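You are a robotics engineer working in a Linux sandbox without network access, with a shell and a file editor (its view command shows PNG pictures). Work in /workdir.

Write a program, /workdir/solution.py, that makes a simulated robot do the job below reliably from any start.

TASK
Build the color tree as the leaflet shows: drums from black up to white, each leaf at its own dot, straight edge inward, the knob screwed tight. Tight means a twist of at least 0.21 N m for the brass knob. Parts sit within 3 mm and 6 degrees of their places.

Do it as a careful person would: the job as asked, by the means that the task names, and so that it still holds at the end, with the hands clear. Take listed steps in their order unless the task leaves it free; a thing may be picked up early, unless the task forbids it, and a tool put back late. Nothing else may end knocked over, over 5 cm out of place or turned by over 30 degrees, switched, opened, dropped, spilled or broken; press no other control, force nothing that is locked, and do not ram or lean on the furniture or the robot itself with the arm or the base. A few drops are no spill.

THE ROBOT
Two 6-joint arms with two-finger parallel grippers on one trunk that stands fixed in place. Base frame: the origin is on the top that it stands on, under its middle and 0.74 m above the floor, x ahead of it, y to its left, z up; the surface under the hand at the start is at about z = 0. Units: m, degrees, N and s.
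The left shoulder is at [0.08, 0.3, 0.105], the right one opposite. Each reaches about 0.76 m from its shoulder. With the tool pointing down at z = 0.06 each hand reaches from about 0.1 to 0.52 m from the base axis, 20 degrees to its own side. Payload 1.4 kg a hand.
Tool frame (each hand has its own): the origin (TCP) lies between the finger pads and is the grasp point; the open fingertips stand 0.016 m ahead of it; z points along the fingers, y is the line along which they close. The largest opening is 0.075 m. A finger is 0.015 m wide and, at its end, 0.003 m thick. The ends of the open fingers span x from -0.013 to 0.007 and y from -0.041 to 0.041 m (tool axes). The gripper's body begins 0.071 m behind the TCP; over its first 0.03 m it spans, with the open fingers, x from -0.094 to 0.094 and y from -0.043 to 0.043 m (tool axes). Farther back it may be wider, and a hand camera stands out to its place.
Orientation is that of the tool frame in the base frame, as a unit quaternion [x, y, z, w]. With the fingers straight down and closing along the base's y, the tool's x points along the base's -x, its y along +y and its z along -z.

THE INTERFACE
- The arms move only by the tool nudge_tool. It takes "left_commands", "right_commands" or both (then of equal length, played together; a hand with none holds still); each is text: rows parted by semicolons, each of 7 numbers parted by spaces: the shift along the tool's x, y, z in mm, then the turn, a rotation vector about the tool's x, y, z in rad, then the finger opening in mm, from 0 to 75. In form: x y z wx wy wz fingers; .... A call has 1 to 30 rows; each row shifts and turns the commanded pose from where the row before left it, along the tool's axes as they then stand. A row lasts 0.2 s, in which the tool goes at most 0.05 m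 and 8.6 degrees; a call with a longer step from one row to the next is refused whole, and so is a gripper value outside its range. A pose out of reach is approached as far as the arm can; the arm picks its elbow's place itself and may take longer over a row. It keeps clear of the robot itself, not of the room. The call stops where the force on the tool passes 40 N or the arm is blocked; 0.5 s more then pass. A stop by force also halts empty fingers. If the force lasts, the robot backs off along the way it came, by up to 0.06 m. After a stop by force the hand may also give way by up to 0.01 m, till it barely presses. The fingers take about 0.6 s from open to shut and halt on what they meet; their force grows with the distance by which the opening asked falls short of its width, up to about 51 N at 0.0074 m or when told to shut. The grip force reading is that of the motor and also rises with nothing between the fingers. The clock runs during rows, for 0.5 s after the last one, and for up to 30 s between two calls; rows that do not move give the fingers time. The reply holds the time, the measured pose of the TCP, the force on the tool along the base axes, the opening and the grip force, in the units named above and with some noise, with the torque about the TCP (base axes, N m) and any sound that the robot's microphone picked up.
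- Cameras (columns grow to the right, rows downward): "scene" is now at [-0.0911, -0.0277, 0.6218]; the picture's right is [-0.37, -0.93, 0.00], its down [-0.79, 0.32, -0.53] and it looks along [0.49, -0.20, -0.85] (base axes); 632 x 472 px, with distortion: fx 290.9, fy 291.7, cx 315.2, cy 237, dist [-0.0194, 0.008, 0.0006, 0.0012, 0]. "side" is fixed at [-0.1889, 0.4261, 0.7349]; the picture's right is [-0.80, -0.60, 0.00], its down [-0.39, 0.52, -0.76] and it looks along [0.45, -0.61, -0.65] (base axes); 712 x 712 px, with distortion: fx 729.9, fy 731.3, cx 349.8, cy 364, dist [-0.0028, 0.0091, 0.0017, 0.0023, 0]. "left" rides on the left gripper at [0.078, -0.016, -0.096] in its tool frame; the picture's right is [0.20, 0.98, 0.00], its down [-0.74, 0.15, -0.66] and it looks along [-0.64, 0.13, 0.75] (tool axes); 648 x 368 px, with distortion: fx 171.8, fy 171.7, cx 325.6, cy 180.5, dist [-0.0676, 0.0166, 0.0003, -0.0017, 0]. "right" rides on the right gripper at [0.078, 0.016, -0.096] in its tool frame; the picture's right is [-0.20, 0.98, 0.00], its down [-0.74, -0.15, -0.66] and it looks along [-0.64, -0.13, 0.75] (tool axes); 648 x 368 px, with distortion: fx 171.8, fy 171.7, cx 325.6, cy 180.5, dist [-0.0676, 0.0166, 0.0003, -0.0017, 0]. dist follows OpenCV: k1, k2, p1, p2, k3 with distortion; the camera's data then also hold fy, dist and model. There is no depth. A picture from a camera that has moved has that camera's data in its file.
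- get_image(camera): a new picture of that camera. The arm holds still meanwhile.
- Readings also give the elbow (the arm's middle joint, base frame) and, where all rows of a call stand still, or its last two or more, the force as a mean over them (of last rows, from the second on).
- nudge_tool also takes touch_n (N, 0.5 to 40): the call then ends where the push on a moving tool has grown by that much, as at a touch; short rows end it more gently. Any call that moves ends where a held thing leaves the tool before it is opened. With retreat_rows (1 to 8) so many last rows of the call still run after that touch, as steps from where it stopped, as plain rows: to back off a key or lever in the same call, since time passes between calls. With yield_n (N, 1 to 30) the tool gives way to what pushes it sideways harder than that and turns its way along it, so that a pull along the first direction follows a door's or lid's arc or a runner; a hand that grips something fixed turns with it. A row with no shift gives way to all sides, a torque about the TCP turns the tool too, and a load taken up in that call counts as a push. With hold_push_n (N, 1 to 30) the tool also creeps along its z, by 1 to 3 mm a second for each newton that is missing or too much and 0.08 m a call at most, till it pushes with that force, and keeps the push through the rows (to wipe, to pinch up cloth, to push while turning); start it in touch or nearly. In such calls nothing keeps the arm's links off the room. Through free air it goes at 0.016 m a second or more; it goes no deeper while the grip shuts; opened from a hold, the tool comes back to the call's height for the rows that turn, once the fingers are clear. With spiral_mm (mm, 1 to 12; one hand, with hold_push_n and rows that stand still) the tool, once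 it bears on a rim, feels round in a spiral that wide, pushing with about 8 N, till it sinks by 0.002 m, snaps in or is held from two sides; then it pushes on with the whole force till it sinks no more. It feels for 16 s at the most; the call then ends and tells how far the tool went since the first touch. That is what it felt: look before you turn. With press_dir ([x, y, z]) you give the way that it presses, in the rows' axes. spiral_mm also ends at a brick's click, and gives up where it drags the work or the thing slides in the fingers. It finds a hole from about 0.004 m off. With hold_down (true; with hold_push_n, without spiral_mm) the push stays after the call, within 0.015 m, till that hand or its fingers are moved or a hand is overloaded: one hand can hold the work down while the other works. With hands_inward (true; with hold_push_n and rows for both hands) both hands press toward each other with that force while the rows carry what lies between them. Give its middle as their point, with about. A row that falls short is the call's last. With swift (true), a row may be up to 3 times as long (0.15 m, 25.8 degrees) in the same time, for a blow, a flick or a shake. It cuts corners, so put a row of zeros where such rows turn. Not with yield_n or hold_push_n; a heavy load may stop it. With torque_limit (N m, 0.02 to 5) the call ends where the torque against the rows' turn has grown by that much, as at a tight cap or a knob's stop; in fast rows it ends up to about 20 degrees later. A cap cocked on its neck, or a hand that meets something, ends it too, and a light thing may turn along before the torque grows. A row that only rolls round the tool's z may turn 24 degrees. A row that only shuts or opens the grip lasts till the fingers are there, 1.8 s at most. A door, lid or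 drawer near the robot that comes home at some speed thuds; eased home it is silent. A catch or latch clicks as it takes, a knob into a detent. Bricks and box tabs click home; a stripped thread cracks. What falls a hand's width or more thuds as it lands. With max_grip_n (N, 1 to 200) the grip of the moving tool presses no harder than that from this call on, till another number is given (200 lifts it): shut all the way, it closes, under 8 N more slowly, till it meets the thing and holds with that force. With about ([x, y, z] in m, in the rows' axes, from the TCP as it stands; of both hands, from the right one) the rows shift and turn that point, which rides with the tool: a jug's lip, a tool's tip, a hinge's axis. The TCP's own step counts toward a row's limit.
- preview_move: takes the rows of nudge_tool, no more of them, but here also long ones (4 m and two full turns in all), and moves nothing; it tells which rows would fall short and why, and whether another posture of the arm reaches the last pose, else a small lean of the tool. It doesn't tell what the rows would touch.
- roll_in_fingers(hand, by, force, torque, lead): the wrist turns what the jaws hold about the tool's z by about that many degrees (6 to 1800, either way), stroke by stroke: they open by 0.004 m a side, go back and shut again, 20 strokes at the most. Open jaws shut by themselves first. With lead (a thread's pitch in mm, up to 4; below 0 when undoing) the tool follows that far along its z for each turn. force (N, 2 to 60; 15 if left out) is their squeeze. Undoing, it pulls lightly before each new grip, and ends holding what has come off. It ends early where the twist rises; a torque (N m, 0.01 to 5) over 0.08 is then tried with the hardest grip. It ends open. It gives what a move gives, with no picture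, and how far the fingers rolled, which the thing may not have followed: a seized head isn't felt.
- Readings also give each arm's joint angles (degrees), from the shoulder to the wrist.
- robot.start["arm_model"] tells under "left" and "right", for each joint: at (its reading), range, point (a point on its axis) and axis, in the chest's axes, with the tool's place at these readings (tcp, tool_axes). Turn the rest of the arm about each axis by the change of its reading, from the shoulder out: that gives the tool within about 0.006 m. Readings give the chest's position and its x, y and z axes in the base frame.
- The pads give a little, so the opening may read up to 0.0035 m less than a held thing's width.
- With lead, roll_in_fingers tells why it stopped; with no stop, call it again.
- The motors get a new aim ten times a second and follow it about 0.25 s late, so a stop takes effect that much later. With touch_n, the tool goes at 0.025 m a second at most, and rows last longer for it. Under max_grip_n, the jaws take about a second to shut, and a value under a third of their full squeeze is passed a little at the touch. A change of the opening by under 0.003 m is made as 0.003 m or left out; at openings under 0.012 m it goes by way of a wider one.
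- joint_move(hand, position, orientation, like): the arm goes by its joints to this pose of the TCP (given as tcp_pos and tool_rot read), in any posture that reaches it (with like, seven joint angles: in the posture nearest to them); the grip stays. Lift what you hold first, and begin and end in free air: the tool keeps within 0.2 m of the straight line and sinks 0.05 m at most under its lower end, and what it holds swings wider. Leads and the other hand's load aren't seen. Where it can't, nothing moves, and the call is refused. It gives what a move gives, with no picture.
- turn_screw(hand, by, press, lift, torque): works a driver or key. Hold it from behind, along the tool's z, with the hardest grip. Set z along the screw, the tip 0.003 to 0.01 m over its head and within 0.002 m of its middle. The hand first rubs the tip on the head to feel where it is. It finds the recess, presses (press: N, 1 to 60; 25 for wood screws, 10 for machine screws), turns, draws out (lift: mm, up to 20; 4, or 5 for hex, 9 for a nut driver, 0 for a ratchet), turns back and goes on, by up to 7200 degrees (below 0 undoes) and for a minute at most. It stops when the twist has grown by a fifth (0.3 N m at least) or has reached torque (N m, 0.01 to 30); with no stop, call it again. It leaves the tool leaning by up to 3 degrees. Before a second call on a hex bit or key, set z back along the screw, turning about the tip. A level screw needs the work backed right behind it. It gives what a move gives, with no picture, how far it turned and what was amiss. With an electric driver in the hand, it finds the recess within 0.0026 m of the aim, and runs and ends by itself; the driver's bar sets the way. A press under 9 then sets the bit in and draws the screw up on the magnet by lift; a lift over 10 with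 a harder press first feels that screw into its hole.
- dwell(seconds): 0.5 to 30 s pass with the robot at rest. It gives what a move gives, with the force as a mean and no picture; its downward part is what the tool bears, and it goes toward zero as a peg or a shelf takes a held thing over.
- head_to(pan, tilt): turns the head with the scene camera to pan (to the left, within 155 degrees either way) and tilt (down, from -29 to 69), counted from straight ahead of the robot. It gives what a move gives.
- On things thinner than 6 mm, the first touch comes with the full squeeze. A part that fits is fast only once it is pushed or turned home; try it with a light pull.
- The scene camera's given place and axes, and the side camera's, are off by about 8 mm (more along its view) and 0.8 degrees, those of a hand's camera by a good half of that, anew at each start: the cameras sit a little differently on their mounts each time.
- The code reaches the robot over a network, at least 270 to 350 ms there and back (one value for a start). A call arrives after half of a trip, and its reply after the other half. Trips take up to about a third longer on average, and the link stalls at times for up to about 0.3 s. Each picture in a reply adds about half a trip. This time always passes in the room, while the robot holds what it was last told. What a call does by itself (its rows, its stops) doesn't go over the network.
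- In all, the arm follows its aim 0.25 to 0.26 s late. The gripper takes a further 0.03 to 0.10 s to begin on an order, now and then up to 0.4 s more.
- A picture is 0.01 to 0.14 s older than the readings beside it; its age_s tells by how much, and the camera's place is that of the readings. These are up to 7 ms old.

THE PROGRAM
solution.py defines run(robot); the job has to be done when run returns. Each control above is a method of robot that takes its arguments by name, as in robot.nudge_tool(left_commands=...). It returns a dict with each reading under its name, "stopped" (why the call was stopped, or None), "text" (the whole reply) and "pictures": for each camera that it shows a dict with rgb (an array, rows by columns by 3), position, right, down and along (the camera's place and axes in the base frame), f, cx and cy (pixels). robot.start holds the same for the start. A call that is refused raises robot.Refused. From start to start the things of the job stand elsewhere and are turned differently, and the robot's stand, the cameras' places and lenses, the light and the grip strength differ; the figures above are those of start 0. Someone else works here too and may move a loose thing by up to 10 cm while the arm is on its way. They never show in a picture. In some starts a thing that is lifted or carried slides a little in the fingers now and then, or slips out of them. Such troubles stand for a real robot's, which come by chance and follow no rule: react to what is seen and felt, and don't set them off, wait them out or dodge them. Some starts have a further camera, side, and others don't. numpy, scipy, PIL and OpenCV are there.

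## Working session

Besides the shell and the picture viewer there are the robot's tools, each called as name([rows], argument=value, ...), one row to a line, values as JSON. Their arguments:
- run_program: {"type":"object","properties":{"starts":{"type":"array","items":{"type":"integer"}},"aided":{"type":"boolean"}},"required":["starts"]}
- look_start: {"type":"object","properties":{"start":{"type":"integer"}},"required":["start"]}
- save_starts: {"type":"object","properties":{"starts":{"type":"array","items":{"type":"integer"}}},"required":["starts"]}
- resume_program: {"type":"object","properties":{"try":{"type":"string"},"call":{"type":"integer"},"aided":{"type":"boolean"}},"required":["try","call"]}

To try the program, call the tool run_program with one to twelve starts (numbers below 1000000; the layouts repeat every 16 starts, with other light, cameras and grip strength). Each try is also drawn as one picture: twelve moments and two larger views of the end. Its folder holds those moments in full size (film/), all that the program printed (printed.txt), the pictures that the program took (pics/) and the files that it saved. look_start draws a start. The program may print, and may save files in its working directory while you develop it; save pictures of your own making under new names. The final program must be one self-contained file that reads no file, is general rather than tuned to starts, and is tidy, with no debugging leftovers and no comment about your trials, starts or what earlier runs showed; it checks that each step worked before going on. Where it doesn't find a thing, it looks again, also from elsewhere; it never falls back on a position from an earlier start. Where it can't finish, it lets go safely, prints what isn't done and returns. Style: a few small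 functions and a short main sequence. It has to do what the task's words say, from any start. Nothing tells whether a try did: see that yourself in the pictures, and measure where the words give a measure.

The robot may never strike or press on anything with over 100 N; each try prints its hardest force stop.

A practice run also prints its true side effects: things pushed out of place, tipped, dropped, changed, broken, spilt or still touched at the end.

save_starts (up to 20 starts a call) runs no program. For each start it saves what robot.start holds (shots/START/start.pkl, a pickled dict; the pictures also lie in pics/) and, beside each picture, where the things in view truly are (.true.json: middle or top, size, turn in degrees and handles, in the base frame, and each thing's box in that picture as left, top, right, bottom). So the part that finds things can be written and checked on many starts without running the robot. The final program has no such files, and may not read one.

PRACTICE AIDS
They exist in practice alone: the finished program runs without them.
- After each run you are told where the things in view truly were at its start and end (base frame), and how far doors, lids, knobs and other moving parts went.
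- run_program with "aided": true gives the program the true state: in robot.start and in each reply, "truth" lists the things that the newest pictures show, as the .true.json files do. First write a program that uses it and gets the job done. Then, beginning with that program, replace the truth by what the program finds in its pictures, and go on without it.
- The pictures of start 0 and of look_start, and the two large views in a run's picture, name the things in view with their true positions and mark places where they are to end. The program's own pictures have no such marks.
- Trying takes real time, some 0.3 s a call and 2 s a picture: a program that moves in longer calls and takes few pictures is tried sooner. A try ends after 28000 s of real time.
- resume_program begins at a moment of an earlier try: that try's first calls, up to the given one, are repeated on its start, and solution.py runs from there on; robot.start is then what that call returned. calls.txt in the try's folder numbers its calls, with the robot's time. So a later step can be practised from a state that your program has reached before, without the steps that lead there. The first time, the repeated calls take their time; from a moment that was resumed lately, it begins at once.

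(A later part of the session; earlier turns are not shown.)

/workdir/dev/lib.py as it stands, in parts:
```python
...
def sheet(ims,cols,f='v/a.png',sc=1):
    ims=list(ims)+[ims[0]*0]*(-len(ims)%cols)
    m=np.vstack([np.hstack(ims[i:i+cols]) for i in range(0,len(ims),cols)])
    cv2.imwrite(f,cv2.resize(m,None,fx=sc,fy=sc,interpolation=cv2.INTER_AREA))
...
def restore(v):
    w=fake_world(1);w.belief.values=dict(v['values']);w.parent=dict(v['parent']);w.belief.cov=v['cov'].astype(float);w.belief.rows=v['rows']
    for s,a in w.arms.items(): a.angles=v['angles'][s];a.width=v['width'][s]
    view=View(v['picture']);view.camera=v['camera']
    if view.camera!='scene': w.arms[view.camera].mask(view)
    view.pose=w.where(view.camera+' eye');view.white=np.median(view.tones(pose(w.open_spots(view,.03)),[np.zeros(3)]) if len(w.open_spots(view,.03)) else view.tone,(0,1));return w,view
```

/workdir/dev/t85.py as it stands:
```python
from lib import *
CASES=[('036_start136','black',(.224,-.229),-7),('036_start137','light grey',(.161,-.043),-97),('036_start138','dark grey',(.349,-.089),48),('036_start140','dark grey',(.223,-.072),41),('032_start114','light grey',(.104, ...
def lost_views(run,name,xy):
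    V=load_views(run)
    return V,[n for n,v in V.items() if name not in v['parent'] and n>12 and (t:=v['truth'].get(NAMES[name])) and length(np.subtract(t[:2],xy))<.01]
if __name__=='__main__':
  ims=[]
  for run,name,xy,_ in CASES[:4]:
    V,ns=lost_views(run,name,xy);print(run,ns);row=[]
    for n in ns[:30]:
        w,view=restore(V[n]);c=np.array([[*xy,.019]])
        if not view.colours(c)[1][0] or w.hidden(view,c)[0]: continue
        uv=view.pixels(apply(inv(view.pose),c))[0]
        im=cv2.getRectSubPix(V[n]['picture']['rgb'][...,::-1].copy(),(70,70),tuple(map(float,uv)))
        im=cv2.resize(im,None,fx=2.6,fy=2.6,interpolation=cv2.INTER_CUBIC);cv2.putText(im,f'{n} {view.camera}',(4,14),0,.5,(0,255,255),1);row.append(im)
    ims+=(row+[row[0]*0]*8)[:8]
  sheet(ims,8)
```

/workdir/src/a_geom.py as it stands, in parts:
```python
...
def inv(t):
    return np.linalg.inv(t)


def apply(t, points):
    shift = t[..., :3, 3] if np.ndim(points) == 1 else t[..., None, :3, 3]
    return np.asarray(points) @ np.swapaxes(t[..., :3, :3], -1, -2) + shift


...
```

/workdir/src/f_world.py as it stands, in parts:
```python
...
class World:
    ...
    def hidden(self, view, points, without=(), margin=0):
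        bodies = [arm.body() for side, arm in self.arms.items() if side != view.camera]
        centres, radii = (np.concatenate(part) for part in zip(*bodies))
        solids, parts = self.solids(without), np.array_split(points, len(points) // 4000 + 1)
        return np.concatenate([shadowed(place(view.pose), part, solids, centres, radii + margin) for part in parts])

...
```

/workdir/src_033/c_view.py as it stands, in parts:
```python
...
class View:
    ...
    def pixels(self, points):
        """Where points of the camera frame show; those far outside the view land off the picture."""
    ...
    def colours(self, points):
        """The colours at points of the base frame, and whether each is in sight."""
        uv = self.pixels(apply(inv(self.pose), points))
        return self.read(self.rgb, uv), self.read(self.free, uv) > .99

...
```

run_program(starts=[136,137,138,141,129,132], aided=true)

```text
start 136: the program ran to its end; ended at 818 s after 374 calls; force stops 0; side effects: none; picture: runs/038_start136/film.png
truly, at the start (base frame, m): color tree foot middle [0.253, -0.093, 0.087], turned 5.0 degrees; black drum middle [0.226, -0.294, 0.016], turned -97.0 degrees; dark grey drum middle [0.134, 0.123, 0.014], turned -153.0 degrees; light grey drum middle [0.197, -0.416, 0.016], turned 57.0 degrees; white drum middle [0.175, 0.056, 0.015], turned -156.0 degrees; green hue leaf middle [0.496, 0.23, 0.075], turned -19.0 degrees; red hue leaf middle [0.481, 0.186, 0.076], turned -19.0 degrees; purple hue leaf middle [0.466, 0.143, 0.076], turned -19.0 degrees; yellow hue leaf middle [0.452, 0.099, 0.075], turned -19.0 degrees; blue hue leaf middle [0.447, -0.296, 0.076], turned -18.0 degrees; pink hue leaf middle [0.433, -0.34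, 0.075], turned -18.0 degrees; orange hue leaf middle [0.419, -0.384, 0.075], turned -18.0 degrees; teal hue leaf middle [0.395, -0.424, 0.075], turned -18.0 degrees; top disc middle [0.188, 0.318, 0.007], turned -63.0 degrees; brass knob middle [0.229, -0.48, 0.009], turned 23.0 degrees; leaf holder middle [0.454, 0.171, 0.012], turned -109.0 degrees
truly, at the end (base frame, m): color tree foot middle [0.234, -0.155, 0.087], turned 5.0 degrees; black drum middle [0.234, -0.155, 0.042], turned 55.0 degrees; dark grey drum middle [0.234, -0.154, 0.071], turned 136.0 degrees; light grey drum middle [0.234, -0.155, 0.101], turned -168.0 degrees; white drum middle [0.235, -0.155, 0.132], turned 173.0 degrees; green hue leaf middle [0.496, 0.23, 0.075], turned -19.0 degrees; red hue leaf middle [0.481, 0.186, 0.076], turned -19.0 degrees; purple hue leaf middle [0.466, 0.143, 0.076], turned -19.0 degrees; yellow hue leaf middle [0.452, 0.099, 0.075], turned -19.0 degrees; blue hue leaf middle [0.447, -0.296, 0.076], turned -18.0 degrees; pink hue leaf middle [0.433, -0.34, 0.075], turned -18.0 degrees; orange hue leaf middle [0.419, -0.384, 0.075], turned -18.0 degrees; teal hue leaf middle [0.395, -0.424, 0.075], turned -18.0 degrees; top disc middle [0.235, -0.154, 0.153], turned 173.0 degrees; brass knob middle [0.234, -0.155, 0.176], turned 115.0 degrees; leaf holder middle [0.406, -0.355, 0.012], turned -108.0 degrees
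Trouble: the foot has been moved
[189s c61] DROP black 0 [ 226. -304.   48.]
[193s c64]   fell [0.175, -0.279, 0.019, -122.0, 90]
Trouble: the black drum slipped out of the fingers
[193s c65] gather black right 0.015 [ 176.2 -277.8   33.6] 15.000
Trouble: the right arm cannot get there
[208s c70] gather black right 0.015 [ 177.8 -275.1   34. ] 0.002
[246s c87] gather black right 0.015 [ 244.5 -335.5   33.5] 14.998
[335s c123] OK black
[355s c133] DROP dark grey 0.080 [144. 102.  75.]
[360s c136]   fell [0.159, 0.107, 0.014, -161.0, 0]
Trouble: the dark grey drum slipped out of the fingers
[404s c156] OK dark grey
[428s c167] DROP light grey 0.020 [ 205. -401.   49.]
[432s c170]   fell [0.223, -0.346, 0.019, -21.0, 90]
Trouble: the light grey drum slipped out of the fingers
[432s c171] gather light grey right 0.016 [ 223.7 -344.7   33.6] 14.999
[526s c209] OK light grey
[544s c218] DROP white 0 [173.  42.  44.]
[549s c221]   fell [0.176, 0.024, 0.015, -156.0, 0]
Trouble: the white drum slipped out of the fingers
[603s c243] OK white
Trouble: the right arm cannot get there
[632s c254] aside disc ('left', 38, np.int64(-25))
[685s c279] DROP disc 0 [228. 310.  48.]
[690s c282]   fell [0.228, 0.306, 0.007, -133.0, 0]
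Trouble: the disc slipped out of the fingers
[741s c304] OK disc
[762s c315] DROP knob 0.080 [ 227. -462.   64.]
[767s c318]   fell [0.235, -0.471, 0.009, 22.0, 0]
Trouble: the knob slipped out of the fingers
[817s c341] OK knob

start 137: the program ran to its end; ended at 661 s after 306 calls; force stops 0; side effects: none; picture: runs/038_start137/film.png
truly, at the start (base frame, m): color tree foot middle [0.361, -0.081, 0.087], turned -97.0 degrees; black drum middle [0.247, -0.236, 0.016], turned 155.0 degrees; dark grey drum middle [0.251, 0.134, 0.014], turned -21.0 degrees; light grey drum middle [0.165, -0.258, 0.016], turned 30.0 degrees; white drum middle [0.154, -0.007, 0.015], turned 98.0 degrees; green hue leaf middle [0.378, 0.256, 0.075], turned 2.0 degrees; red hue leaf middle [0.379, 0.21, 0.076], turned 2.0 degrees; purple hue leaf middle [0.38, 0.165, 0.076], turned 2.0 degrees; yellow hue leaf middle [0.382, 0.119, 0.075], turned 2.0 degrees; blue hue leaf middle [0.326, -0.318, 0.076], turned 19.0 degrees; pink hue leaf middle [0.341, -0.361, 0.075], turned 19.0 degrees; orange hue leaf middle [0.356, -0.404, 0.075], turned 19.0 degrees; teal hue leaf middle [0.361, -0.451, 0.075], turned 19.0 degrees; top disc middle [0.169, 0.158, 0.007], turned -101.0 degrees; brass knob middle [0.189, -0.458, 0.009], turned -159.0 degrees; leaf holder middle [0.359, 0.187, 0.012], turned -88.0 degrees
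truly, at the end (base frame, m): color tree foot middle [0.361, -0.081, 0.087], turned -97.0 degrees; black drum middle [0.361, -0.081, 0.042], turned 176.0 degrees; dark grey drum middle [0.361, -0.081, 0.071], turned -43.0 degrees; light grey drum middle [0.361, -0.082, 0.101], turned 45.0 degrees; white drum middle [0.361, -0.081, 0.132], turned 62.0 degrees; green hue leaf middle [0.378, 0.256, 0.075], turned 2.0 degrees; red hue leaf middle [0.379, 0.21, 0.076], turned 2.0 degrees; purple hue leaf middle [0.38, 0.165, 0.076], turned 2.0 degrees; yellow hue leaf middle [0.382, 0.119, 0.075], turned 2.0 degrees; blue hue leaf middle [0.326, -0.318, 0.076], turned 19.0 degrees; pink hue leaf middle [0.341, -0.361, 0.075], turned 19.0 degrees; orange hue leaf middle [0.356, -0.404, 0.075], turned 19.0 degrees; teal hue leaf middle [0.361, -0.451, 0.075], turned 19.0 degrees; top disc middle [0.361, -0.081, 0.153], turned -142.0 degrees; brass knob middle [0.361, -0.081, 0.176], turned -25.0 degrees; leaflet middle [0.607, -0.103, 0.133], turned -88.0 degrees
[146s c50] DROP black 0.040 [ 249. -217.   70.]
[150s c53]   fell [0.189, -0.337, 0.019, 55.0, 90]
Trouble: the black drum slipped out of the fingers
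[164s c56] gather black right 0.015 [ 193.2 -334.8   34. ] 0.000
[204s c73] gather black right 0.015 [ 187.5 -366.6   32.2] 30.002
[298s c111] OK black
[316s c120] DROP dark grey 0 [228. 136.  42.]
[320s c123]   fell [0.236, 0.138, 0.014, 7.0, 0]
Trouble: the dark grey drum slipped out of the fingers
[372s c145] OK dark grey
[396s c156] DROP light grey 0.360 [ 245. -210.  138.]
[398s c157]   ! left ['heard: thud'] None
[401s c159]   fell [0.292, -0.211, 0.016, 48.0, 0]
Trouble: the light grey drum slipped out of the fingers
[450s c180] OK light grey
[468s c189] DROP white 0 [150. -19.  47.]
[472s c192]   fell [0.15, -0.033, 0.015, 97.0, 0]
Trouble: the white drum slipped out of the fingers
[524s c214] OK white
[546s c224] DROP disc 0.400 [209.  20. 159.]
[548s c225]   ! right ['heard: thud'] None
[550s c227]   fell [0.205, 0.019, 0.007, -113.0, 0]
Trouble: the disc slipped out of the fingers
[590s c247] OK disc
[613s c259] DROP knob 0.200 [ 201. -440.  130.]
[615s c260]   ! right ['heard: thud'] None
[618s c262]   fell [0.192, -0.451, 0.009, -138.0, 0]
Trouble: the knob slipped out of the fingers
[660s c284] OK knob

start 138: the program ran to its end; ended at 589 s after 269 calls; force stops 0; side effects: none; picture: runs/038_start138/film.png
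truly, at the start (base frame, m): color tree foot middle [0.24, -0.192, 0.087], turned -89.0 degrees; black drum middle [0.187, -0.469, 0.016], turned 73.0 degrees; dark grey drum middle [0.182, 0.069, 0.014], turned -104.0 degrees; light grey drum middle [0.255, -0.528, 0.016], turned -169.0 degrees; white drum middle [0.104, -0.016, 0.015], turned 113.0 degrees; green hue leaf middle [0.333, 0.138, 0.075], turned -11.0 degrees; red hue leaf middle [0.324, 0.093, 0.076], turned -11.0 degrees; purple hue leaf middle [0.315, 0.048, 0.076], turned -11.0 degrees; yellow hue leaf middle [0.306, 0.003, 0.075], turned -11.0 degrees; blue hue leaf middle [0.404, -0.348, 0.076], turned 1.0 degrees; pink hue leaf middle [0.405, -0.394, 0.075], turned 1.0 degrees; orange hue leaf middle [0.405, -0.44, 0.075], turned 1.0 degrees; teal hue leaf middle [0.396, -0.487, 0.075], turned 1.0 degrees; top disc middle [0.107, 0.163, 0.007], turned -59.0 degrees; brass knob middle [0.386, -0.561, 0.009], turned -95.0 degrees; leaf holder middle [0.299, 0.075, 0.012], turned -101.0 degrees
truly, at the end (base frame, m): color tree foot middle [0.24, -0.192, 0.087], turned -89.0 degrees; black drum middle [0.24, -0.191, 0.042], turned 95.0 degrees; dark grey drum middle [0.24, -0.191, 0.071], turned -145.0 degrees; light grey drum middle [0.24, -0.192, 0.101], turned -29.0 degrees; white drum middle [0.24, -0.192, 0.132], turned 128.0 degrees; green hue leaf middle [0.333, 0.138, 0.075], turned -11.0 degrees; red hue leaf middle [0.324, 0.093, 0.076], turned -11.0 degrees; purple hue leaf middle [0.315, 0.048, 0.076], turned -11.0 degrees; yellow hue leaf middle [0.306, 0.003, 0.075], turned -11.0 degrees; blue hue leaf middle [0.404, -0.348, 0.076], turned 1.0 degrees; pink hue leaf middle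 [0.405, -0.394, 0.075], turned 1.0 degrees; orange hue leaf middle [0.405, -0.44, 0.075], turned 1.0 degrees; teal hue leaf middle [0.396, -0.487, 0.075], turned 1.0 degrees; top disc middle [0.24, -0.191, 0.153], turned -121.0 degrees; brass knob middle [0.24, -0.192, 0.176], turned -82.0 degrees; set square middle [0.069, 0.619, 0.187], turned 104.0 degrees
[148s c49] DROP black 0.300 [ 239. -414.  103.]
[150s c50]   ! right ['heard: thud'] None
[153s c52]   fell [0.24, -0.421, 0.016, 101.0, 0]
Trouble: the black drum slipped out of the fingers
[199s c73] OK black
[219s c83] DROP dark grey 0 [178.  47.  39.]
[224s c86]   fell [0.187, 0.032, 0.014, -110.0, 0]
Trouble: the dark grey drum slipped out of the fingers
[283s c109] OK dark grey
[310s c120] DROP light grey 0.420 [ 260. -438.   75.]
[314s c123]   fell [0.228, -0.444, 0.016, -141.0, 0]
Trouble: the light grey drum slipped out of the fingers
[367s c145] OK light grey
[395s c157] DROP white 0.410 [167. -41. 152.]
[397s c158]   ! left ['heard: thud'] None
[400s c160]   fell [0.158, 0.007, 0.015, 148.0, 0]
Trouble: the white drum slipped out of the fingers
[451s c182] OK white
[472s c192] DROP disc 0.070 [126. 121.  61.]
[476s c195]   fell [0.133, 0.133, 0.007, -62.0, 0]
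Trouble: the disc slipped out of the fingers
[518s c215] OK disc
[539s c226] DROP knob 0 [ 377. -570.   41.]
[544s c229]   fell [0.373, -0.566, 0.009, -94.0, 0]
Trouble: the knob slipped out of the fingers
[588s c251] OK knob

start 141: the program ran to its end; ended at 737 s after 331 calls; force stops 0; side effects: none; picture: runs/038_start141/film.png
truly, at the start (base frame, m): color tree foot middle [0.182, -0.054, 0.087], turned 88.0 degrees; black drum middle [0.14, -0.201, 0.016], turned 10.0 degrees; dark grey drum middle [0.09, 0.118, 0.014], turned -12.0 degrees; light grey drum middle [0.313, -0.323, 0.016], turned -56.0 degrees; white drum middle [0.294, 0.139, 0.015], turned -149.0 degrees; green hue leaf middle [0.453, 0.122, 0.075], turned 4.0 degrees; red hue leaf middle [0.457, 0.076, 0.076], turned 4.0 degrees; purple hue leaf middle [0.46, 0.031, 0.076], turned 4.0 degrees; yellow hue leaf middle [0.464, -0.015, 0.075], turned 4.0 degrees; blue hue leaf middle [0.445, -0.191, 0.076], turned 18.0 degrees; pink hue leaf middle [0.46, -0.234, 0.075], turned 18.0 degrees; orange hue leaf middle [0.475, -0.278, 0.075], turned 18.0 degrees; teal hue leaf middle [0.479, -0.325, 0.075], turned 18.0 degrees; top disc middle [0.26, 0.271, 0.007], turned 12.0 degrees; leaf holder middle [0.447, -0.263, 0.012], turned -72.0 degrees; leaf holder middle [0.437, 0.052, 0.012], turned -86.0 degrees
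truly, at the end (base frame, m): color tree foot middle [0.182, -0.053, 0.087], turned 88.0 degrees; black drum middle [0.181, -0.054, 0.042], turned -37.0 degrees; dark grey drum middle [0.182, -0.054, 0.071], turned 42.0 degrees; light grey drum middle [0.181, -0.054, 0.101], turned 62.0 degrees; white drum middle [0.181, -0.053, 0.132], turned 94.0 degrees; green hue leaf middle [0.453, 0.122, 0.075], turned 4.0 degrees; red hue leaf middle [0.457, 0.076, 0.076], turned 4.0 degrees; purple hue leaf middle [0.46, 0.031, 0.076], turned 4.0 degrees; yellow hue leaf middle [0.464, -0.015, 0.075], turned 4.0 degrees; blue hue leaf middle [0.445, -0.191, 0.076], turned 18.0 degrees; pink hue leaf middle [0.46, -0.234, 0.075], turned 18.0 degrees; orange hue leaf middle [0.475, -0.278, 0.075], turned 18.0 degrees; teal hue leaf middle [0.479, -0.325, 0.075], turned 18.0 degrees; top disc middle [0.181, -0.053, 0.153], turned -12.0 degrees; brass knob middle [0.182, -0.053, 0.176], turned -42.0 degrees; leaf holder middle [0.437, 0.052, 0.012], turned -86.0 degrees
[120s c37] aside black ('right', 1, np.int64(0))
Trouble: the left hand is held up
[203s c73] DROP black 0.260 [ 161. -169.  172.]
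[205s c74]   ! left ['heard: thud'] None
[207s c76]   fell [0.223, -0.174, 0.016, 8.0, 0]
Trouble: the black drum slipped out of the fingers
[266s c98] OK black
[288s c108] DROP dark grey 0.000 [ 93. 102.  79.]
[292s c111]   fell [0.092, 0.091, 0.014, -30.0, 0]
Trouble: the dark grey drum slipped out of the fingers
[347s c133] OK dark grey
[373s c144] DROP light grey 0.290 [ 303. -294.  104.]
[375s c145]   ! right ['heard: thud'] None
[377s c147]   fell [0.258, -0.357, 0.016, -44.0, 0]
Trouble: the light grey drum slipped out of the fingers
[422s c167] OK light grey
[446s c178] DROP white 0.250 [295. 132. 102.]
[448s c179]   ! left ['heard: thud'] None
[450s c181]   fell [0.328, 0.101, 0.019, -127.0, 90]
Trouble: the white drum slipped out of the fingers
[450s c182] gather white left 0.015 [316.5 115.6  30.2] 44.998
[533s c217] OK white
[555s c227] DROP disc 0.260 [238. 236.  81.]
[559s c230]   fell [0.253, 0.224, 0.007, -5.0, 0]
Trouble: the disc slipped out of the fingers
[609s c252] OK disc
[634s c264] DROP knob 0.040 [ 181. -436.   52.]
[639s c267]   fell [0.12, -0.51, 0.009, -42.0, 180]
Trouble: the knob slipped out of the fingers
[737s c309] OK knob

start 129: the program ran to its end; ended at 597 s after 284 calls; force stops 0; side effects: none; picture: runs/038_start129/film.png
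truly, at the start (base frame, m): color tree foot middle [0.361, 0.021, 0.087], turned 168.0 degrees; black drum middle [0.231, -0.156, 0.016], turned 64.0 degrees; dark grey drum middle [0.227, 0.193, 0.014], turned -80.0 degrees; light grey drum middle [0.145, -0.219, 0.016], turned 146.0 degrees; white drum middle [0.188, 0.12, 0.015], turned -34.0 degrees; green hue leaf middle [0.386, 0.323, 0.075], turned 2.0 degrees; red hue leaf middle [0.387, 0.277, 0.076], turned 2.0 degrees; purple hue leaf middle [0.389, 0.231, 0.076], turned 2.0 degrees; yellow hue leaf middle [0.391, 0.185, 0.075], turned 2.0 degrees; blue hue leaf middle [0.472, -0.14, 0.076], turned -1.0 degrees; pink hue leaf middle [0.472, -0.186, 0.075], turned -1.0 degrees; orange hue leaf middle [0.471, -0.232, 0.075], turned -1.0 degrees; teal hue leaf middle [0.46, -0.283, 0.075], turned -1.0 degrees; top disc middle [0.256, 0.312, 0.007], turned 62.0 degrees; brass knob middle [0.313, -0.173, 0.009], turned -155.0 degrees; leaf holder middle [0.367, 0.253, 0.012], turned -88.0 degrees
truly, at the end (base frame, m): color tree foot middle [0.361, 0.021, 0.087], turned 168.0 degrees; black drum middle [0.362, 0.022, 0.042], turned 88.0 degrees; dark grey drum middle [0.361, 0.021, 0.071], turned -103.0 degrees; light grey drum middle [0.362, 0.022, 0.101], turned -142.0 degrees; white drum middle [0.362, 0.022, 0.132], turned -35.0 degrees; green hue leaf middle [0.386, 0.323, 0.075], turned 2.0 degrees; red hue leaf middle [0.387, 0.277, 0.076], turned 2.0 degrees; purple hue leaf middle [0.389, 0.231, 0.076], turned 2.0 degrees; yellow hue leaf middle [0.391, 0.185, 0.075], turned 2.0 degrees; blue hue leaf middle [0.472, -0.14, 0.076], turned -1.0 degrees; pink hue leaf middle [0.472, -0.186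, 0.075], turned -1.0 degrees; orange hue leaf middle [0.471, -0.232, 0.075], turned -1.0 degrees; teal hue leaf middle [0.46, -0.283, 0.075], turned -1.0 degrees; top disc middle [0.361, 0.021, 0.153], turned -12.0 degrees; brass knob middle [0.361, 0.021, 0.176], turned -137.0 degrees; leaflet middle [0.634, 0.01, 0.133], turned -90.0 degrees
[139s c48] DROP black 0.230 [ 220. -146.   81.]
[143s c51]   fell [0.2, -0.156, 0.016, 56.0, 0]
Trouble: the black drum slipped out of the fingers
[184s c71] OK black
[211s c82] DROP dark grey 0 [221. 177.  39.]
[216s c85]   fell [0.212, 0.174, 0.014, -80.0, 0]
Trouble: the dark grey drum slipped out of the fingers
[273s c108] OK dark grey
[273s c108] aside light grey ('right', 1, np.int64(-15))
[333s c134] DROP light grey 0 [ 183. -206.   31.]
[338s c137]   fell [0.193, -0.186, 0.016, 157.0, 0]
Trouble: the light grey drum slipped out of the fingers
[380s c157] OK light grey
[406s c169] DROP white 0.250 [184.  92.  77.]
[411s c172]   fell [0.161, 0.179, 0.015, 56.0, 180]
Trouble: the white drum slipped out of the fingers
[456s c193] OK white
[478s c203] DROP disc 0 [253. 303.  46.]
[482s c206]   fell [0.246, 0.305, 0.007, 72.0, 0]
Trouble: the disc slipped out of the fingers
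[530s c228] OK disc
[552s c240] DROP knob 0.060 [ 302. -157.   63.]
[557s c243]   fell [0.307, -0.145, 0.009, -155.0, 0]
Trouble: the knob slipped out of the fingers
[596s c264] OK knob

start 132: the program ran to its end; ended at 605 s after 224 calls; force stops 0; side effects: none; picture: runs/038_start132/film.png
truly, at the start (base frame, m): color tree foot middle [0.375, -0.037, 0.087], turned -177.0 degrees; black drum middle [0.198, -0.189, 0.016], turned -34.0 degrees; dark grey drum middle [0.266, 0.145, 0.014], turned -94.0 degrees; light grey drum middle [0.265, -0.23, 0.016], turned 171.0 degrees; white drum middle [0.189, 0.09, 0.015], turned 33.0 degrees; green hue leaf middle [0.48, 0.256, 0.075], turned -12.0 degrees; red hue leaf middle [0.471, 0.211, 0.076], turned -12.0 degrees; purple hue leaf middle [0.461, 0.166, 0.076], turned -12.0 degrees; yellow hue leaf middle [0.452, 0.121, 0.075], turned -12.0 degrees; blue hue leaf middle [0.457, -0.226, 0.076], turned -23.0 degrees; pink hue leaf middle [0.44, -0.269, 0.075], turned -23.0 degrees; orange hue leaf middle [0.422, -0.311, 0.075], turned -23.0 degrees; teal hue leaf middle [0.394, -0.349, 0.075], turned -23.0 degrees; top disc middle [0.255, 0.34, 0.007], turned -93.0 degrees; brass knob middle [0.203, -0.331, 0.009], turned -13.0 degrees; leaf holder middle [0.445, 0.192, 0.012], turned -102.0 degrees
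truly, at the end (base frame, m): color tree foot middle [0.375, -0.037, 0.087], turned -177.0 degrees; black drum middle [0.375, -0.037, 0.042], turned 47.0 degrees; dark grey drum middle [0.292, 0.102, 0.019], turned -127.0 degrees; light grey drum middle [0.265, -0.23, 0.016], turned 171.0 degrees; white drum middle [0.189, 0.09, 0.015], turned 33.0 degrees; green hue leaf middle [0.48, 0.256, 0.075], turned -12.0 degrees; red hue leaf middle [0.471, 0.211, 0.076], turned -12.0 degrees; purple hue leaf middle [0.461, 0.166, 0.076], turned -12.0 degrees; yellow hue leaf middle [0.452, 0.121, 0.075], turned -12.0 degrees; blue hue leaf middle [0.457, -0.226, 0.076], turned -23.0 degrees; pink hue leaf middle [0.44, -0.269, 0.075], turned -23.0 degrees; orange hue leaf middle [0.422, -0.311, 0.075], turned -23.0 degrees; teal hue leaf middle [0.394, -0.349, 0.075], turned -23.0 degrees; top disc middle [0.255, 0.34, 0.007], turned -93.0 degrees; brass knob middle [0.203, -0.331, 0.009], turned -13.0 degrees; leaf holder middle [0.445, 0.192, 0.012], turned -102.0 degrees
Trouble: the second holder is not where it was
[163s c57] DROP black 0.320 [ 280. -141.  119.]
[165s c58]   ! left ['heard: thud'] None
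[167s c60]   fell [0.258, -0.173, 0.019, -108.0, 90]
Trouble: the black drum slipped out of the fingers
[167s c61] gather black left 0.015 [ 265.8 -162.3   32.2] 30.000
[217s c78] gather black right 0.015 [ 253.5 -128.5   32.2] 30.002
[302s c115] OK black
[322s c124] DROP dark grey 0 [256. 133.  42.]
[327s c127]   fell [0.292, 0.102, 0.019, -127.0, 90]
Trouble: the dark grey drum slipped out of the fingers
Trouble: the dark grey drum is not where it was
Trouble: the dark grey drum is not where it was
[604s c204] FAIL dark grey cannot find the dark grey drum [0.292, 0.102, 0.019, -127.0, 90]
```

```bash
cd /workdir; cp -r src src_038; cat dev/sel.sh; grep -n "find\|TROUBLE\|fit" runs/038_start132/log.txt | awk -F'c' '{print}' | sed -n '/c12[5-9]\]/,$p' | cut -c1-170 | head -70
```

```text
sel () 
{ 
    awk -v a=$2 -v b=$3 '{ if (match($0,/ c[0-9]+\]/)) { n=substr($0,RSTART+2,RLENGTH-3)+0; if(n>=a&&n<=b) print } }' runs/${RUN:-026}_start$1/log.txt | grep -v barred | cut -c1-${4:-190}
}
214:[327s c127] TROUBLE the dark grey drum slipped out of the fingers
215:[327s c128]   find dark grey -0.19 next -0.26 [177.  61.   0.] -166.000
217:[336s c130]   find dark grey -0.06 next -0.08 [298.6  94.1  19. ] 38.000
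220:[347s c133]   find dark grey -0.04 next -0.10 [280.9  84.7  19. ] 26.000
223:[361s c136]   find dark grey -0.02 next -0.07 [503.6 -62.5  19. ] -6.000
226:[375s c139]   find dark grey -0.24 next -0.36 [260.5 147.   19. ] 160.000
229:[384s c142]   find dark grey -0.15 next -0.20 [262.  147.3  19. ] 162.000
232:[393s c145]   find dark grey -0.30 next -0.44 [256.7 133.3   0. ] -0.000
235:[402s c148]   find dark grey -0.30 next -0.53 [256.7 133.3   0. ] -0.000
238:[413s c151]   find dark grey -0.01 next -0.22 [273. 118.   0.] 145.000
241:[424s c154]   find dark grey -0.14 next -0.26 [ 60. 232.   0.] -93.000
245:[439s c158]   find dark grey 0.00 next -0.27 [255. 121.   0.] 157.000
246:[439s c158]   fit #68 62 l dark grey 0.13/66 BAD inn [-1.5 -1.   0.2  0.  -0.  -0. ]  vs truth [-35.2  19.3  -4.8]  tilt 90
252:[456s c162]   fit #69 63 r dark grey 0.08/58 BAD inn [-2.7 -0.4  0.2  0.   0.  -0. ]  vs truth [-34.3  18.3  -4.8]  tilt 90
254:[456s c162] TROUBLE the dark grey drum is not where it was
255:[456s c163]   find dark grey 0.04 next 0.03 [222. 310.   0.] -121.000
256:[456s c163]   fit #70 64 r dark grey 0.14/66 BAD inn [ 0.6 -4.6  1.1 -0.   0.2 -0. ]  vs truth [-74.2 209.9  -3.9]  tilt 90
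261:[470s c166]   fit #71 65 l dark grey 0.15/65 BAD inn [-5.1  7.   1.   0.1  0.  -0.1]  vs truth [-61.4 208.8  -4. ]  tilt 90
263:[470s c166] TROUBLE the dark grey drum is not where it was
266:[474s c169]   find dark grey -0.12 next -0.17 [239.7 312.5  19. ] 98.000
267:[474s c170]   find dark grey -0.05 next -0.09 [352.3 130.9  19. ] 1.000
269:[485s c172]   find dark grey -0.05 next -0.07 [253.4 555.4  19. ] 63.000
272:[496s c175]   find dark grey -0.07 next -0.09 [270.  85.   0.] -163.000
275:[510s c178]   find dark grey -0.05 next -0.11 [-49.5 339.7  19. ] 90.000
278:[525s c181]   find dark grey -0.11 next -0.19 [267. 127.   0.] 129.000
281:[534s c184]   find dark grey -0.27 next -0.30 [300. 106.   0.] -109.000
284:[543s c187]   find dark grey -0.29 next -0.30 [-60. 370.   0.] -12.000
287:[553s c190]   find dark grey -0.30 next -0.48 [222. 310.   0.] -0.000
290:[563s c193]   find dark grey -0.02 next -0.12 [273. 115.   0.] 168.000
293:[574s c196]   find dark grey -0.11 next -0.31 [222.  294.6  19. ] 1.000
297:[587s c200]   find dark grey -0.01 next -0.29 [255. 121.   0.] 155.000
301:[604s c204]   find dark grey -0.16 next -0.19 [-66. -47.   0.] -59.000
302:[604s c204] FAIL dark grey cannot find the dark grey drum [0.292, 0.102, 0.019, -127.0, 90]
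```

```bash
cd /workdir && grep -n "holder" runs/038_start132/log.txt | cut -c1-200 | head -20; echo; grep -n -B14 "TROUBLE" runs/038_start141/log.txt | head -40 | cut -c1-190
```

```text
9:[9s c5]   find first holder 0.23 next 0.19 [ 401.2 -285.     0. ] -24.000
10:[9s c5]   fit #2 1 s first holder 0.40/59  inn [ 2.8  0.8 -0.2  0.   0.1  0.5] 
11:[9s c5]   find second holder 0.20 next -0.10 [439.3 185.3   0. ] -12.000
12:[9s c5]   fit #3 1 s second holder 0.38/54  inn [ 2.   1.3 -0.3 -0.1  0.   0.1] 
62:[106s c34]   fit #32 15 r first holder 0.29/58  inn [ 1.9 -0.3  0.9 -0.   0.   0.5] 
65:[115s c37]   fit #33 16 l second holder 0.15/58 BAD inn [ 1.2  0.1  0.8 -0.1 -0.   0.2] 
66:[115s c37] TROUBLE the second holder is not where it was
67:[115s c38]   find second holder 0.18 next -0.04 [443.6 203.    0. ] -9.000
68:[115s c38]   fit #34 17 l second holder 0.29/58  inn [ 0.8 -0.4  0.6  0.1  0.1 -1.2] 
71:[128s c42]   fit #35 19 r first holder 0.26/55  inn [ 0.9 -0.8 -0.4 -0.1  0.1  0.2] 
74:[136s c45]   fit #36 20 l second holder 0.36/57  inn [-0.8  1.2 -0.9  0.2  0.1 -0.5] 

97-[156s c52] carry black 1.160 left 40 -148.391
98-[164s c53]      left at [ 194. -224.   84.] err [ 6.6 -9.   7.1] 3.0 F [-0.7  0.5  0.7] M [-0.07, -0.05, 0.03] w 0.058 0.000
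99-[166s c54]      left at [ 193. -228.   81.] err [  5.7 -13.7   3.8] 3.5 F [ 0.8 -1.1 -0.4] M [-0.09, -0.01, 0.0] w 0.058 0.000
100-[166s c55] twin black 0.505 0.353
101-[166s c55]   fit #39 22 l black 0.52/66  inn [ 4.  -5.4  1.5 -0.2 -0.1  0. ]  vs truth [ 7.5 -0.7  0.9]  tilt 0
102-[166s c55] expect black 0.516
103-[171s c56]      left at [ 166. -221.   46.] err [-4.4 10.6 -6.4] 3.0 F [ 0.9 -2.2  0.2] M [0.03, 0.02, -0.04] w 0.058 0.200
104-[171s c57] twin black 0.446 0.335
105-[171s c57]   fit #40 23 l black 0.45/61  inn [-0.5  0.  -0.  -0.1 -0.  -0. ]  vs truth [ 7.6 -0.  -0.6]  tilt 0
106-[171s c57] expect black 0.454
107-[174s c58]      left at [ 151. -230.   29.] err [-3.7  9.8 -4.4] 2.4 F [ 0.9 -1.6  4.5] M [-0.08, -0.06, 0.01] w 0.058 0.200
108-[174s c59]   fit #41 24 l black 0.40/55  inn [-1.8  2.1  0.3 -0.2 -0.1  0. ]  vs truth [ 8.4  0.5 -0.2]  tilt 0
109-[174s c59] expect black 0.397
110-[178s c60]      left at [ 151. -229.   33.] err [-3.7  9.5 -0.8] 2.3 F [-1.   1.7  0. ] M [-0.01, 0.03, -0.01] w 0.058 0.000
111:[178s c60] TROUBLE the left hand is held up
--
123-[193s c67]      left at [ 155. -237.   38.] err [ 0.4 -0.2  4.8] 0.2 F [ 0.5 -1.9  0.7] M [-0.02, 0.02, -0.01] w 0.058 0.100
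124-[193s c68]   fit #44 27 l black 0.40/67  inn [ 0.1  0.1 -0.2 -0.2  0.1 -0. ]  vs truth [ 8.1 -0.1 -0.7]  tilt 0
125-[193s c68] expect black 0.403
126-[197s c69]      left at [ 154. -237.   35.] err [-0.   0.1  2.2] 0.0 F [-0.4  0.8 -0.7] M [0.03, -0.01, 0.0] w 0.058 0.000
127-[198s c70]      left at [ 154. -237.   35.] err [-0.  -0.2  0.5] 0.0 F [ 1.2 -1.1  1.4] M [0.04, -0.02, 0.0] w 0.037 50.200
128-[198s c70] hold black 0.037
129-[198s c71]   fit #45 28 l black 0.37/44  inn [-0.2 -0.  -0.5  0.1 -0.5 -0. ]  vs truth [ 7.6  0.7 -1. ]  tilt 0
130-[201s c72]      left at [ 174. -225.   82.] err [-1.8 -1.3  3.3] 0.6 F [-0.6  0.  -0.5] M [-0.01, -0.03, -0.01] w 0.037 50.100
131-[203s c73]      left at [ 147. -179.  208.] err [ 0.5  0.2 -8.6] 1.0 F [ 0.2 -0.7  0.7] M [-0.05, 0.01, -0.06] w 0.037 50.200
132-[203s c73] DROP black 0.260 [ 161. -169.  172.]
133-[205s c74]      left at [ 147. -179.  208.] err [ 0.4  0.1 -8.5] 0.9 F [ 1.5 -1.5  1.8] M [0.03, -0.01, 0.0] w 0.075 0.000
134-[205s c74]   ! left ['heard: thud'] None
135-[207s c75]      left at [ 147. -179.  208.] err [ 0.5  0.1 -8.5] 0.9 F [ 0.6 -0.6  0.6] M [-0.04, -0.01, 0.0] w 0.000 39.000
136-[207s c76]   fell [0.223, -0.174, 0.016, 8.0, 0]
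137:[207s c76] TROUBLE the black drum slipped out of the fingers
--
184-[278s c102]   fit #57 39 r dark grey 0.56/65  inn [-0.3 -0.7 -0.4  0.  -0.  -0. ]  vs truth [-3.3  4.8 -0.4]  tilt 0
185-[278s c102] expect dark grey 0.556
186-[282s c103]      right at [102. 110.  22.] err [-0.6  0.7 -0.1] 0.2 F [ 0.  -0.2  0.4] M [-0.01, -0.01, 0.01] w 0.059 0.000
187-[282s c104]   fit #58 40 r dark grey 0.55/65  inn [ 0.5 -0.   0.3  0.  -0.1 -0. ]  vs truth [-3.6  4.4  0.3]  tilt 0
188-[282s c104] expect dark grey 0.549
189-[285s c105]      right at [102. 110.  22.] err [-0.2  0.1 -0.1] 0.1 F [-0.2  1.3 -0.1] M [0.01, -0.03, 0.0] w 0.036 50.000
190-[285s c105] hold dark grey 0.036
191-[285s c106]   fit #59 41 r dark grey 0.53/41  inn [-0.1  0.1  0.4  0.1  0.2 -0. ]  vs truth [-2.7  4.9  0.3]  tilt 0
```

```bash
cd /workdir && cat > dev/t89.py <<'E'
from t85 import *
run,name,xy='038_start132','dark grey',(.292,.102)
V,ns=lost_views(run,name,xy);print(ns);ims=[]
for n in ns:
    w,view=restore(V[n]);c=np.array([[*xy,.019]])
    if not view.colours(c)[1][0] or w.hidden(view,c)[0]: continue
    uv=view.pixels(apply(inv(view.pose),c))[0]
    im=cv2.getRectSubPix(V[n]['picture']['rgb'][...,::-1].copy(),(90,90),tuple(map(float,uv)))
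    im=cv2.resize(im,None,fx=2.6,fy=2.6,interpolation=cv2.INTER_CUBIC);cv2.putText(im,f'{n} {view.camera}',(4,14),0,.5,(0,255,255),1);ims.append(im)
sheet(ims[:18],6)
E
python3 dev/t89.py; cat dev/t87.py
```

```text
[51, 52, 53, 54, 55, 56, 57, 58, 59, 60, 61, 62, 64, 66, 67, 68, 69, 70, 71, 72, 73, 74, 75, 76, 77, 78]
from t85 import *
for run in sys.argv[1:]:
    V=load_views(run);ref=[n for n,v in V.items() if v['camera']=='scene' and 11<n<20][0];k=0
    for n in V:
      v=dict.__getitem__(V,n)
      for name in STACK:
        t=v['truth'].get(NAMES[name])
        if not t or t[2]>.02 or n<=ref: continue
        lost=name not in v['parent']
        if not lost and (n+STACK.index(name)*3)%29: continue
        if lost and (k:=k+1)>12: continue
        w,view=restore(V[n]);c=np.array([t[:3]]);w.handled.add(name);w.last_seen[name]=c[0]*[1,1,0]+[.004,-.003,0];w.parent.pop(name,0)
        w.tidy_view=before=View(V[ref]['picture']);before.pose=before.given@w.belief.values['scene eye']
        if not(view.colours(c)[1][0] and not w.hidden(view,c)[0]): continue
        s0=round_chances(w,view,name)[1].max(initial=-9)
        p,s=fallen_chances(w,view,name);m=apply(p,KIT[name].middle);ok=length(m-c)<.02;up=tilt(p)<45
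        f=lambda m:f"{s[m].max(initial=-9):5.2f}"
        print(run[-3:],n,view.camera[0],name[:7].ljust(7),'LYING' if 45<t[4]<135 else 'up   ',f'scan {s0:5.2f} upfit',f(ok&up),'lying',f(ok&~up),'false',f(~ok),flush=True)
```

View /workdir/v/a.png

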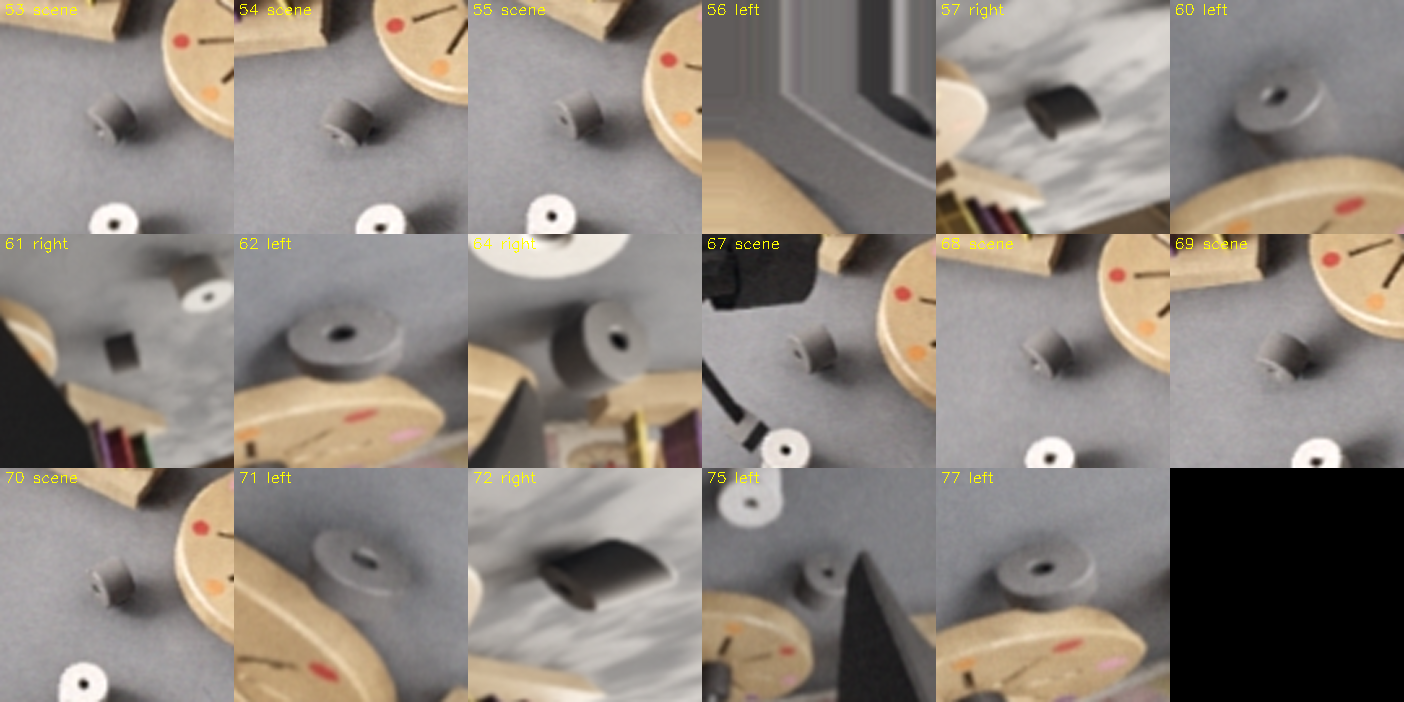

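```bash
cd /workdir && sed -i 's/if lost and (k:=k+1)>12: continue/if lost and (k:=k+1)>40: continue/; s/if not lost and (n+STACK.index(name)\*3)%29: continue/if not lost: continue/' dev/t87.py && cd dev && cd .. && timeout 550 python3 dev/t87.py 038_start132 038_start136 038_start137 038_start141 037_start139 037_start136 2>&1 | grep LYING | head -60
```

```text
132 25 s black   LYING scan -0.11 upfit -0.03 lying  0.12 false -0.09
132 26 s black   LYING scan -0.08 upfit -0.08 lying  0.04 false -0.07
132 32 l black   LYING scan -0.06 upfit -0.16 lying  0.04 false -9.00
132 53 s dark gr LYING scan -0.18 upfit -0.10 lying -0.07 false -0.07
132 54 s dark gr LYING scan -0.05 upfit -0.15 lying -0.07 false -0.07
132 55 s dark gr LYING scan -0.18 upfit -0.20 lying -0.11 false  0.03
132 56 l dark gr LYING scan -0.26 upfit -0.22 lying -0.23 false -9.00
132 57 r dark gr LYING scan -0.09 upfit -0.19 lying  0.09 false -9.00
132 60 l dark gr LYING scan -0.01 upfit -0.16 lying -0.08 false -9.00
132 61 r dark gr LYING scan -0.14 upfit -0.09 lying  0.10 false -9.00
132 62 l dark gr LYING scan  0.00 upfit -0.13 lying -0.13 false -9.00
132 64 r dark gr LYING scan  0.04 upfit -0.17 lying -0.04 false -9.00
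132 67 s dark gr LYING scan -0.18 upfit -0.16 lying -0.09 false -0.04
132 68 s dark gr LYING scan -0.19 upfit -0.11 lying -0.04 false -0.04
132 69 s dark gr LYING scan -0.06 upfit -0.13 lying -0.05 false -0.06
132 70 s dark gr LYING scan -0.24 upfit -0.14 lying -0.05 false  0.01
132 71 l dark gr LYING scan -0.11 upfit -0.22 lying -0.20 false -9.00
132 72 r dark gr LYING scan  0.01 upfit -0.23 lying  0.07 false -9.00
132 75 l dark gr LYING scan -0.02 upfit -0.12 lying -0.02 false -9.00
132 77 l dark gr LYING scan -0.01 upfit -0.13 lying -0.17 false -9.00
136 26 s black   LYING scan -0.09 upfit -0.11 lying  0.08 false  0.02
136 27 s black   LYING scan -0.09 upfit -0.23 lying  0.08 false -0.00
136 34 r black   LYING scan -0.15 upfit -0.14 lying  0.11 false -9.00
136 35 s black   LYING scan -0.21 upfit -0.12 lying  0.26 false -0.13
136 66 s light g LYING scan -0.26 upfit -0.16 lying  0.21 false -0.01
136 67 s light g LYING scan -0.26 upfit -0.15 lying  0.26 false -0.01
137 21 s black   LYING scan -0.16 upfit -0.11 lying  0.14 false  0.02
137 22 s black   LYING scan -0.10 upfit -0.15 lying  0.14 false  0.03
137 28 r black   LYING scan -0.03 upfit -0.08 lying  0.22 false -9.00
141 68 s white   LYING scan -0.24 upfit -0.12 lying  0.17 false -0.14
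141 69 s white   LYING scan -0.23 upfit -0.12 lying  0.17 false -0.11
139 48 s light g LYING scan -0.19 upfit -0.15 lying -0.05 false -0.09
139 49 s light g LYING scan -0.23 upfit -0.16 lying -0.06 false -0.08
139 50 s light g LYING scan -0.15 upfit -0.19 lying -0.02 false -0.06
139 51 s light g LYING scan -0.18 upfit -0.15 lying  0.04 false -0.11
139 52 s light g LYING scan -0.22 upfit -0.15 lying -0.04 false -0.09
139 53 r light g LYING scan -0.08 upfit -0.06 lying  0.08 false -9.00
139 56 l light g LYING scan -0.28 upfit -0.08 lying  0.11 false -9.00
139 59 r light g LYING scan  0.03 upfit -0.20 lying -0.17 false -9.00
139 61 l light g LYING scan -0.12 upfit -0.19 lying  0.04 false -9.00
139 63 s light g LYING scan -0.12 upfit -0.14 lying -0.01 false -0.09
139 64 s light g LYING scan -0.22 upfit -0.16 lying  0.01 false -0.05
139 65 s light g LYING scan -0.24 upfit -0.16 lying -0.03 false -0.08
136 21 s black   LYING scan -0.18 upfit -0.11 lying  0.16 false  0.01
136 22 s black   LYING scan -0.17 upfit -0.10 lying  0.18 false -0.00
136 68 s white   LYING scan -0.12 upfit -0.14 lying  0.19 false -0.09
136 69 s white   LYING scan -0.12 upfit -0.14 lying  0.21 false -0.08
```

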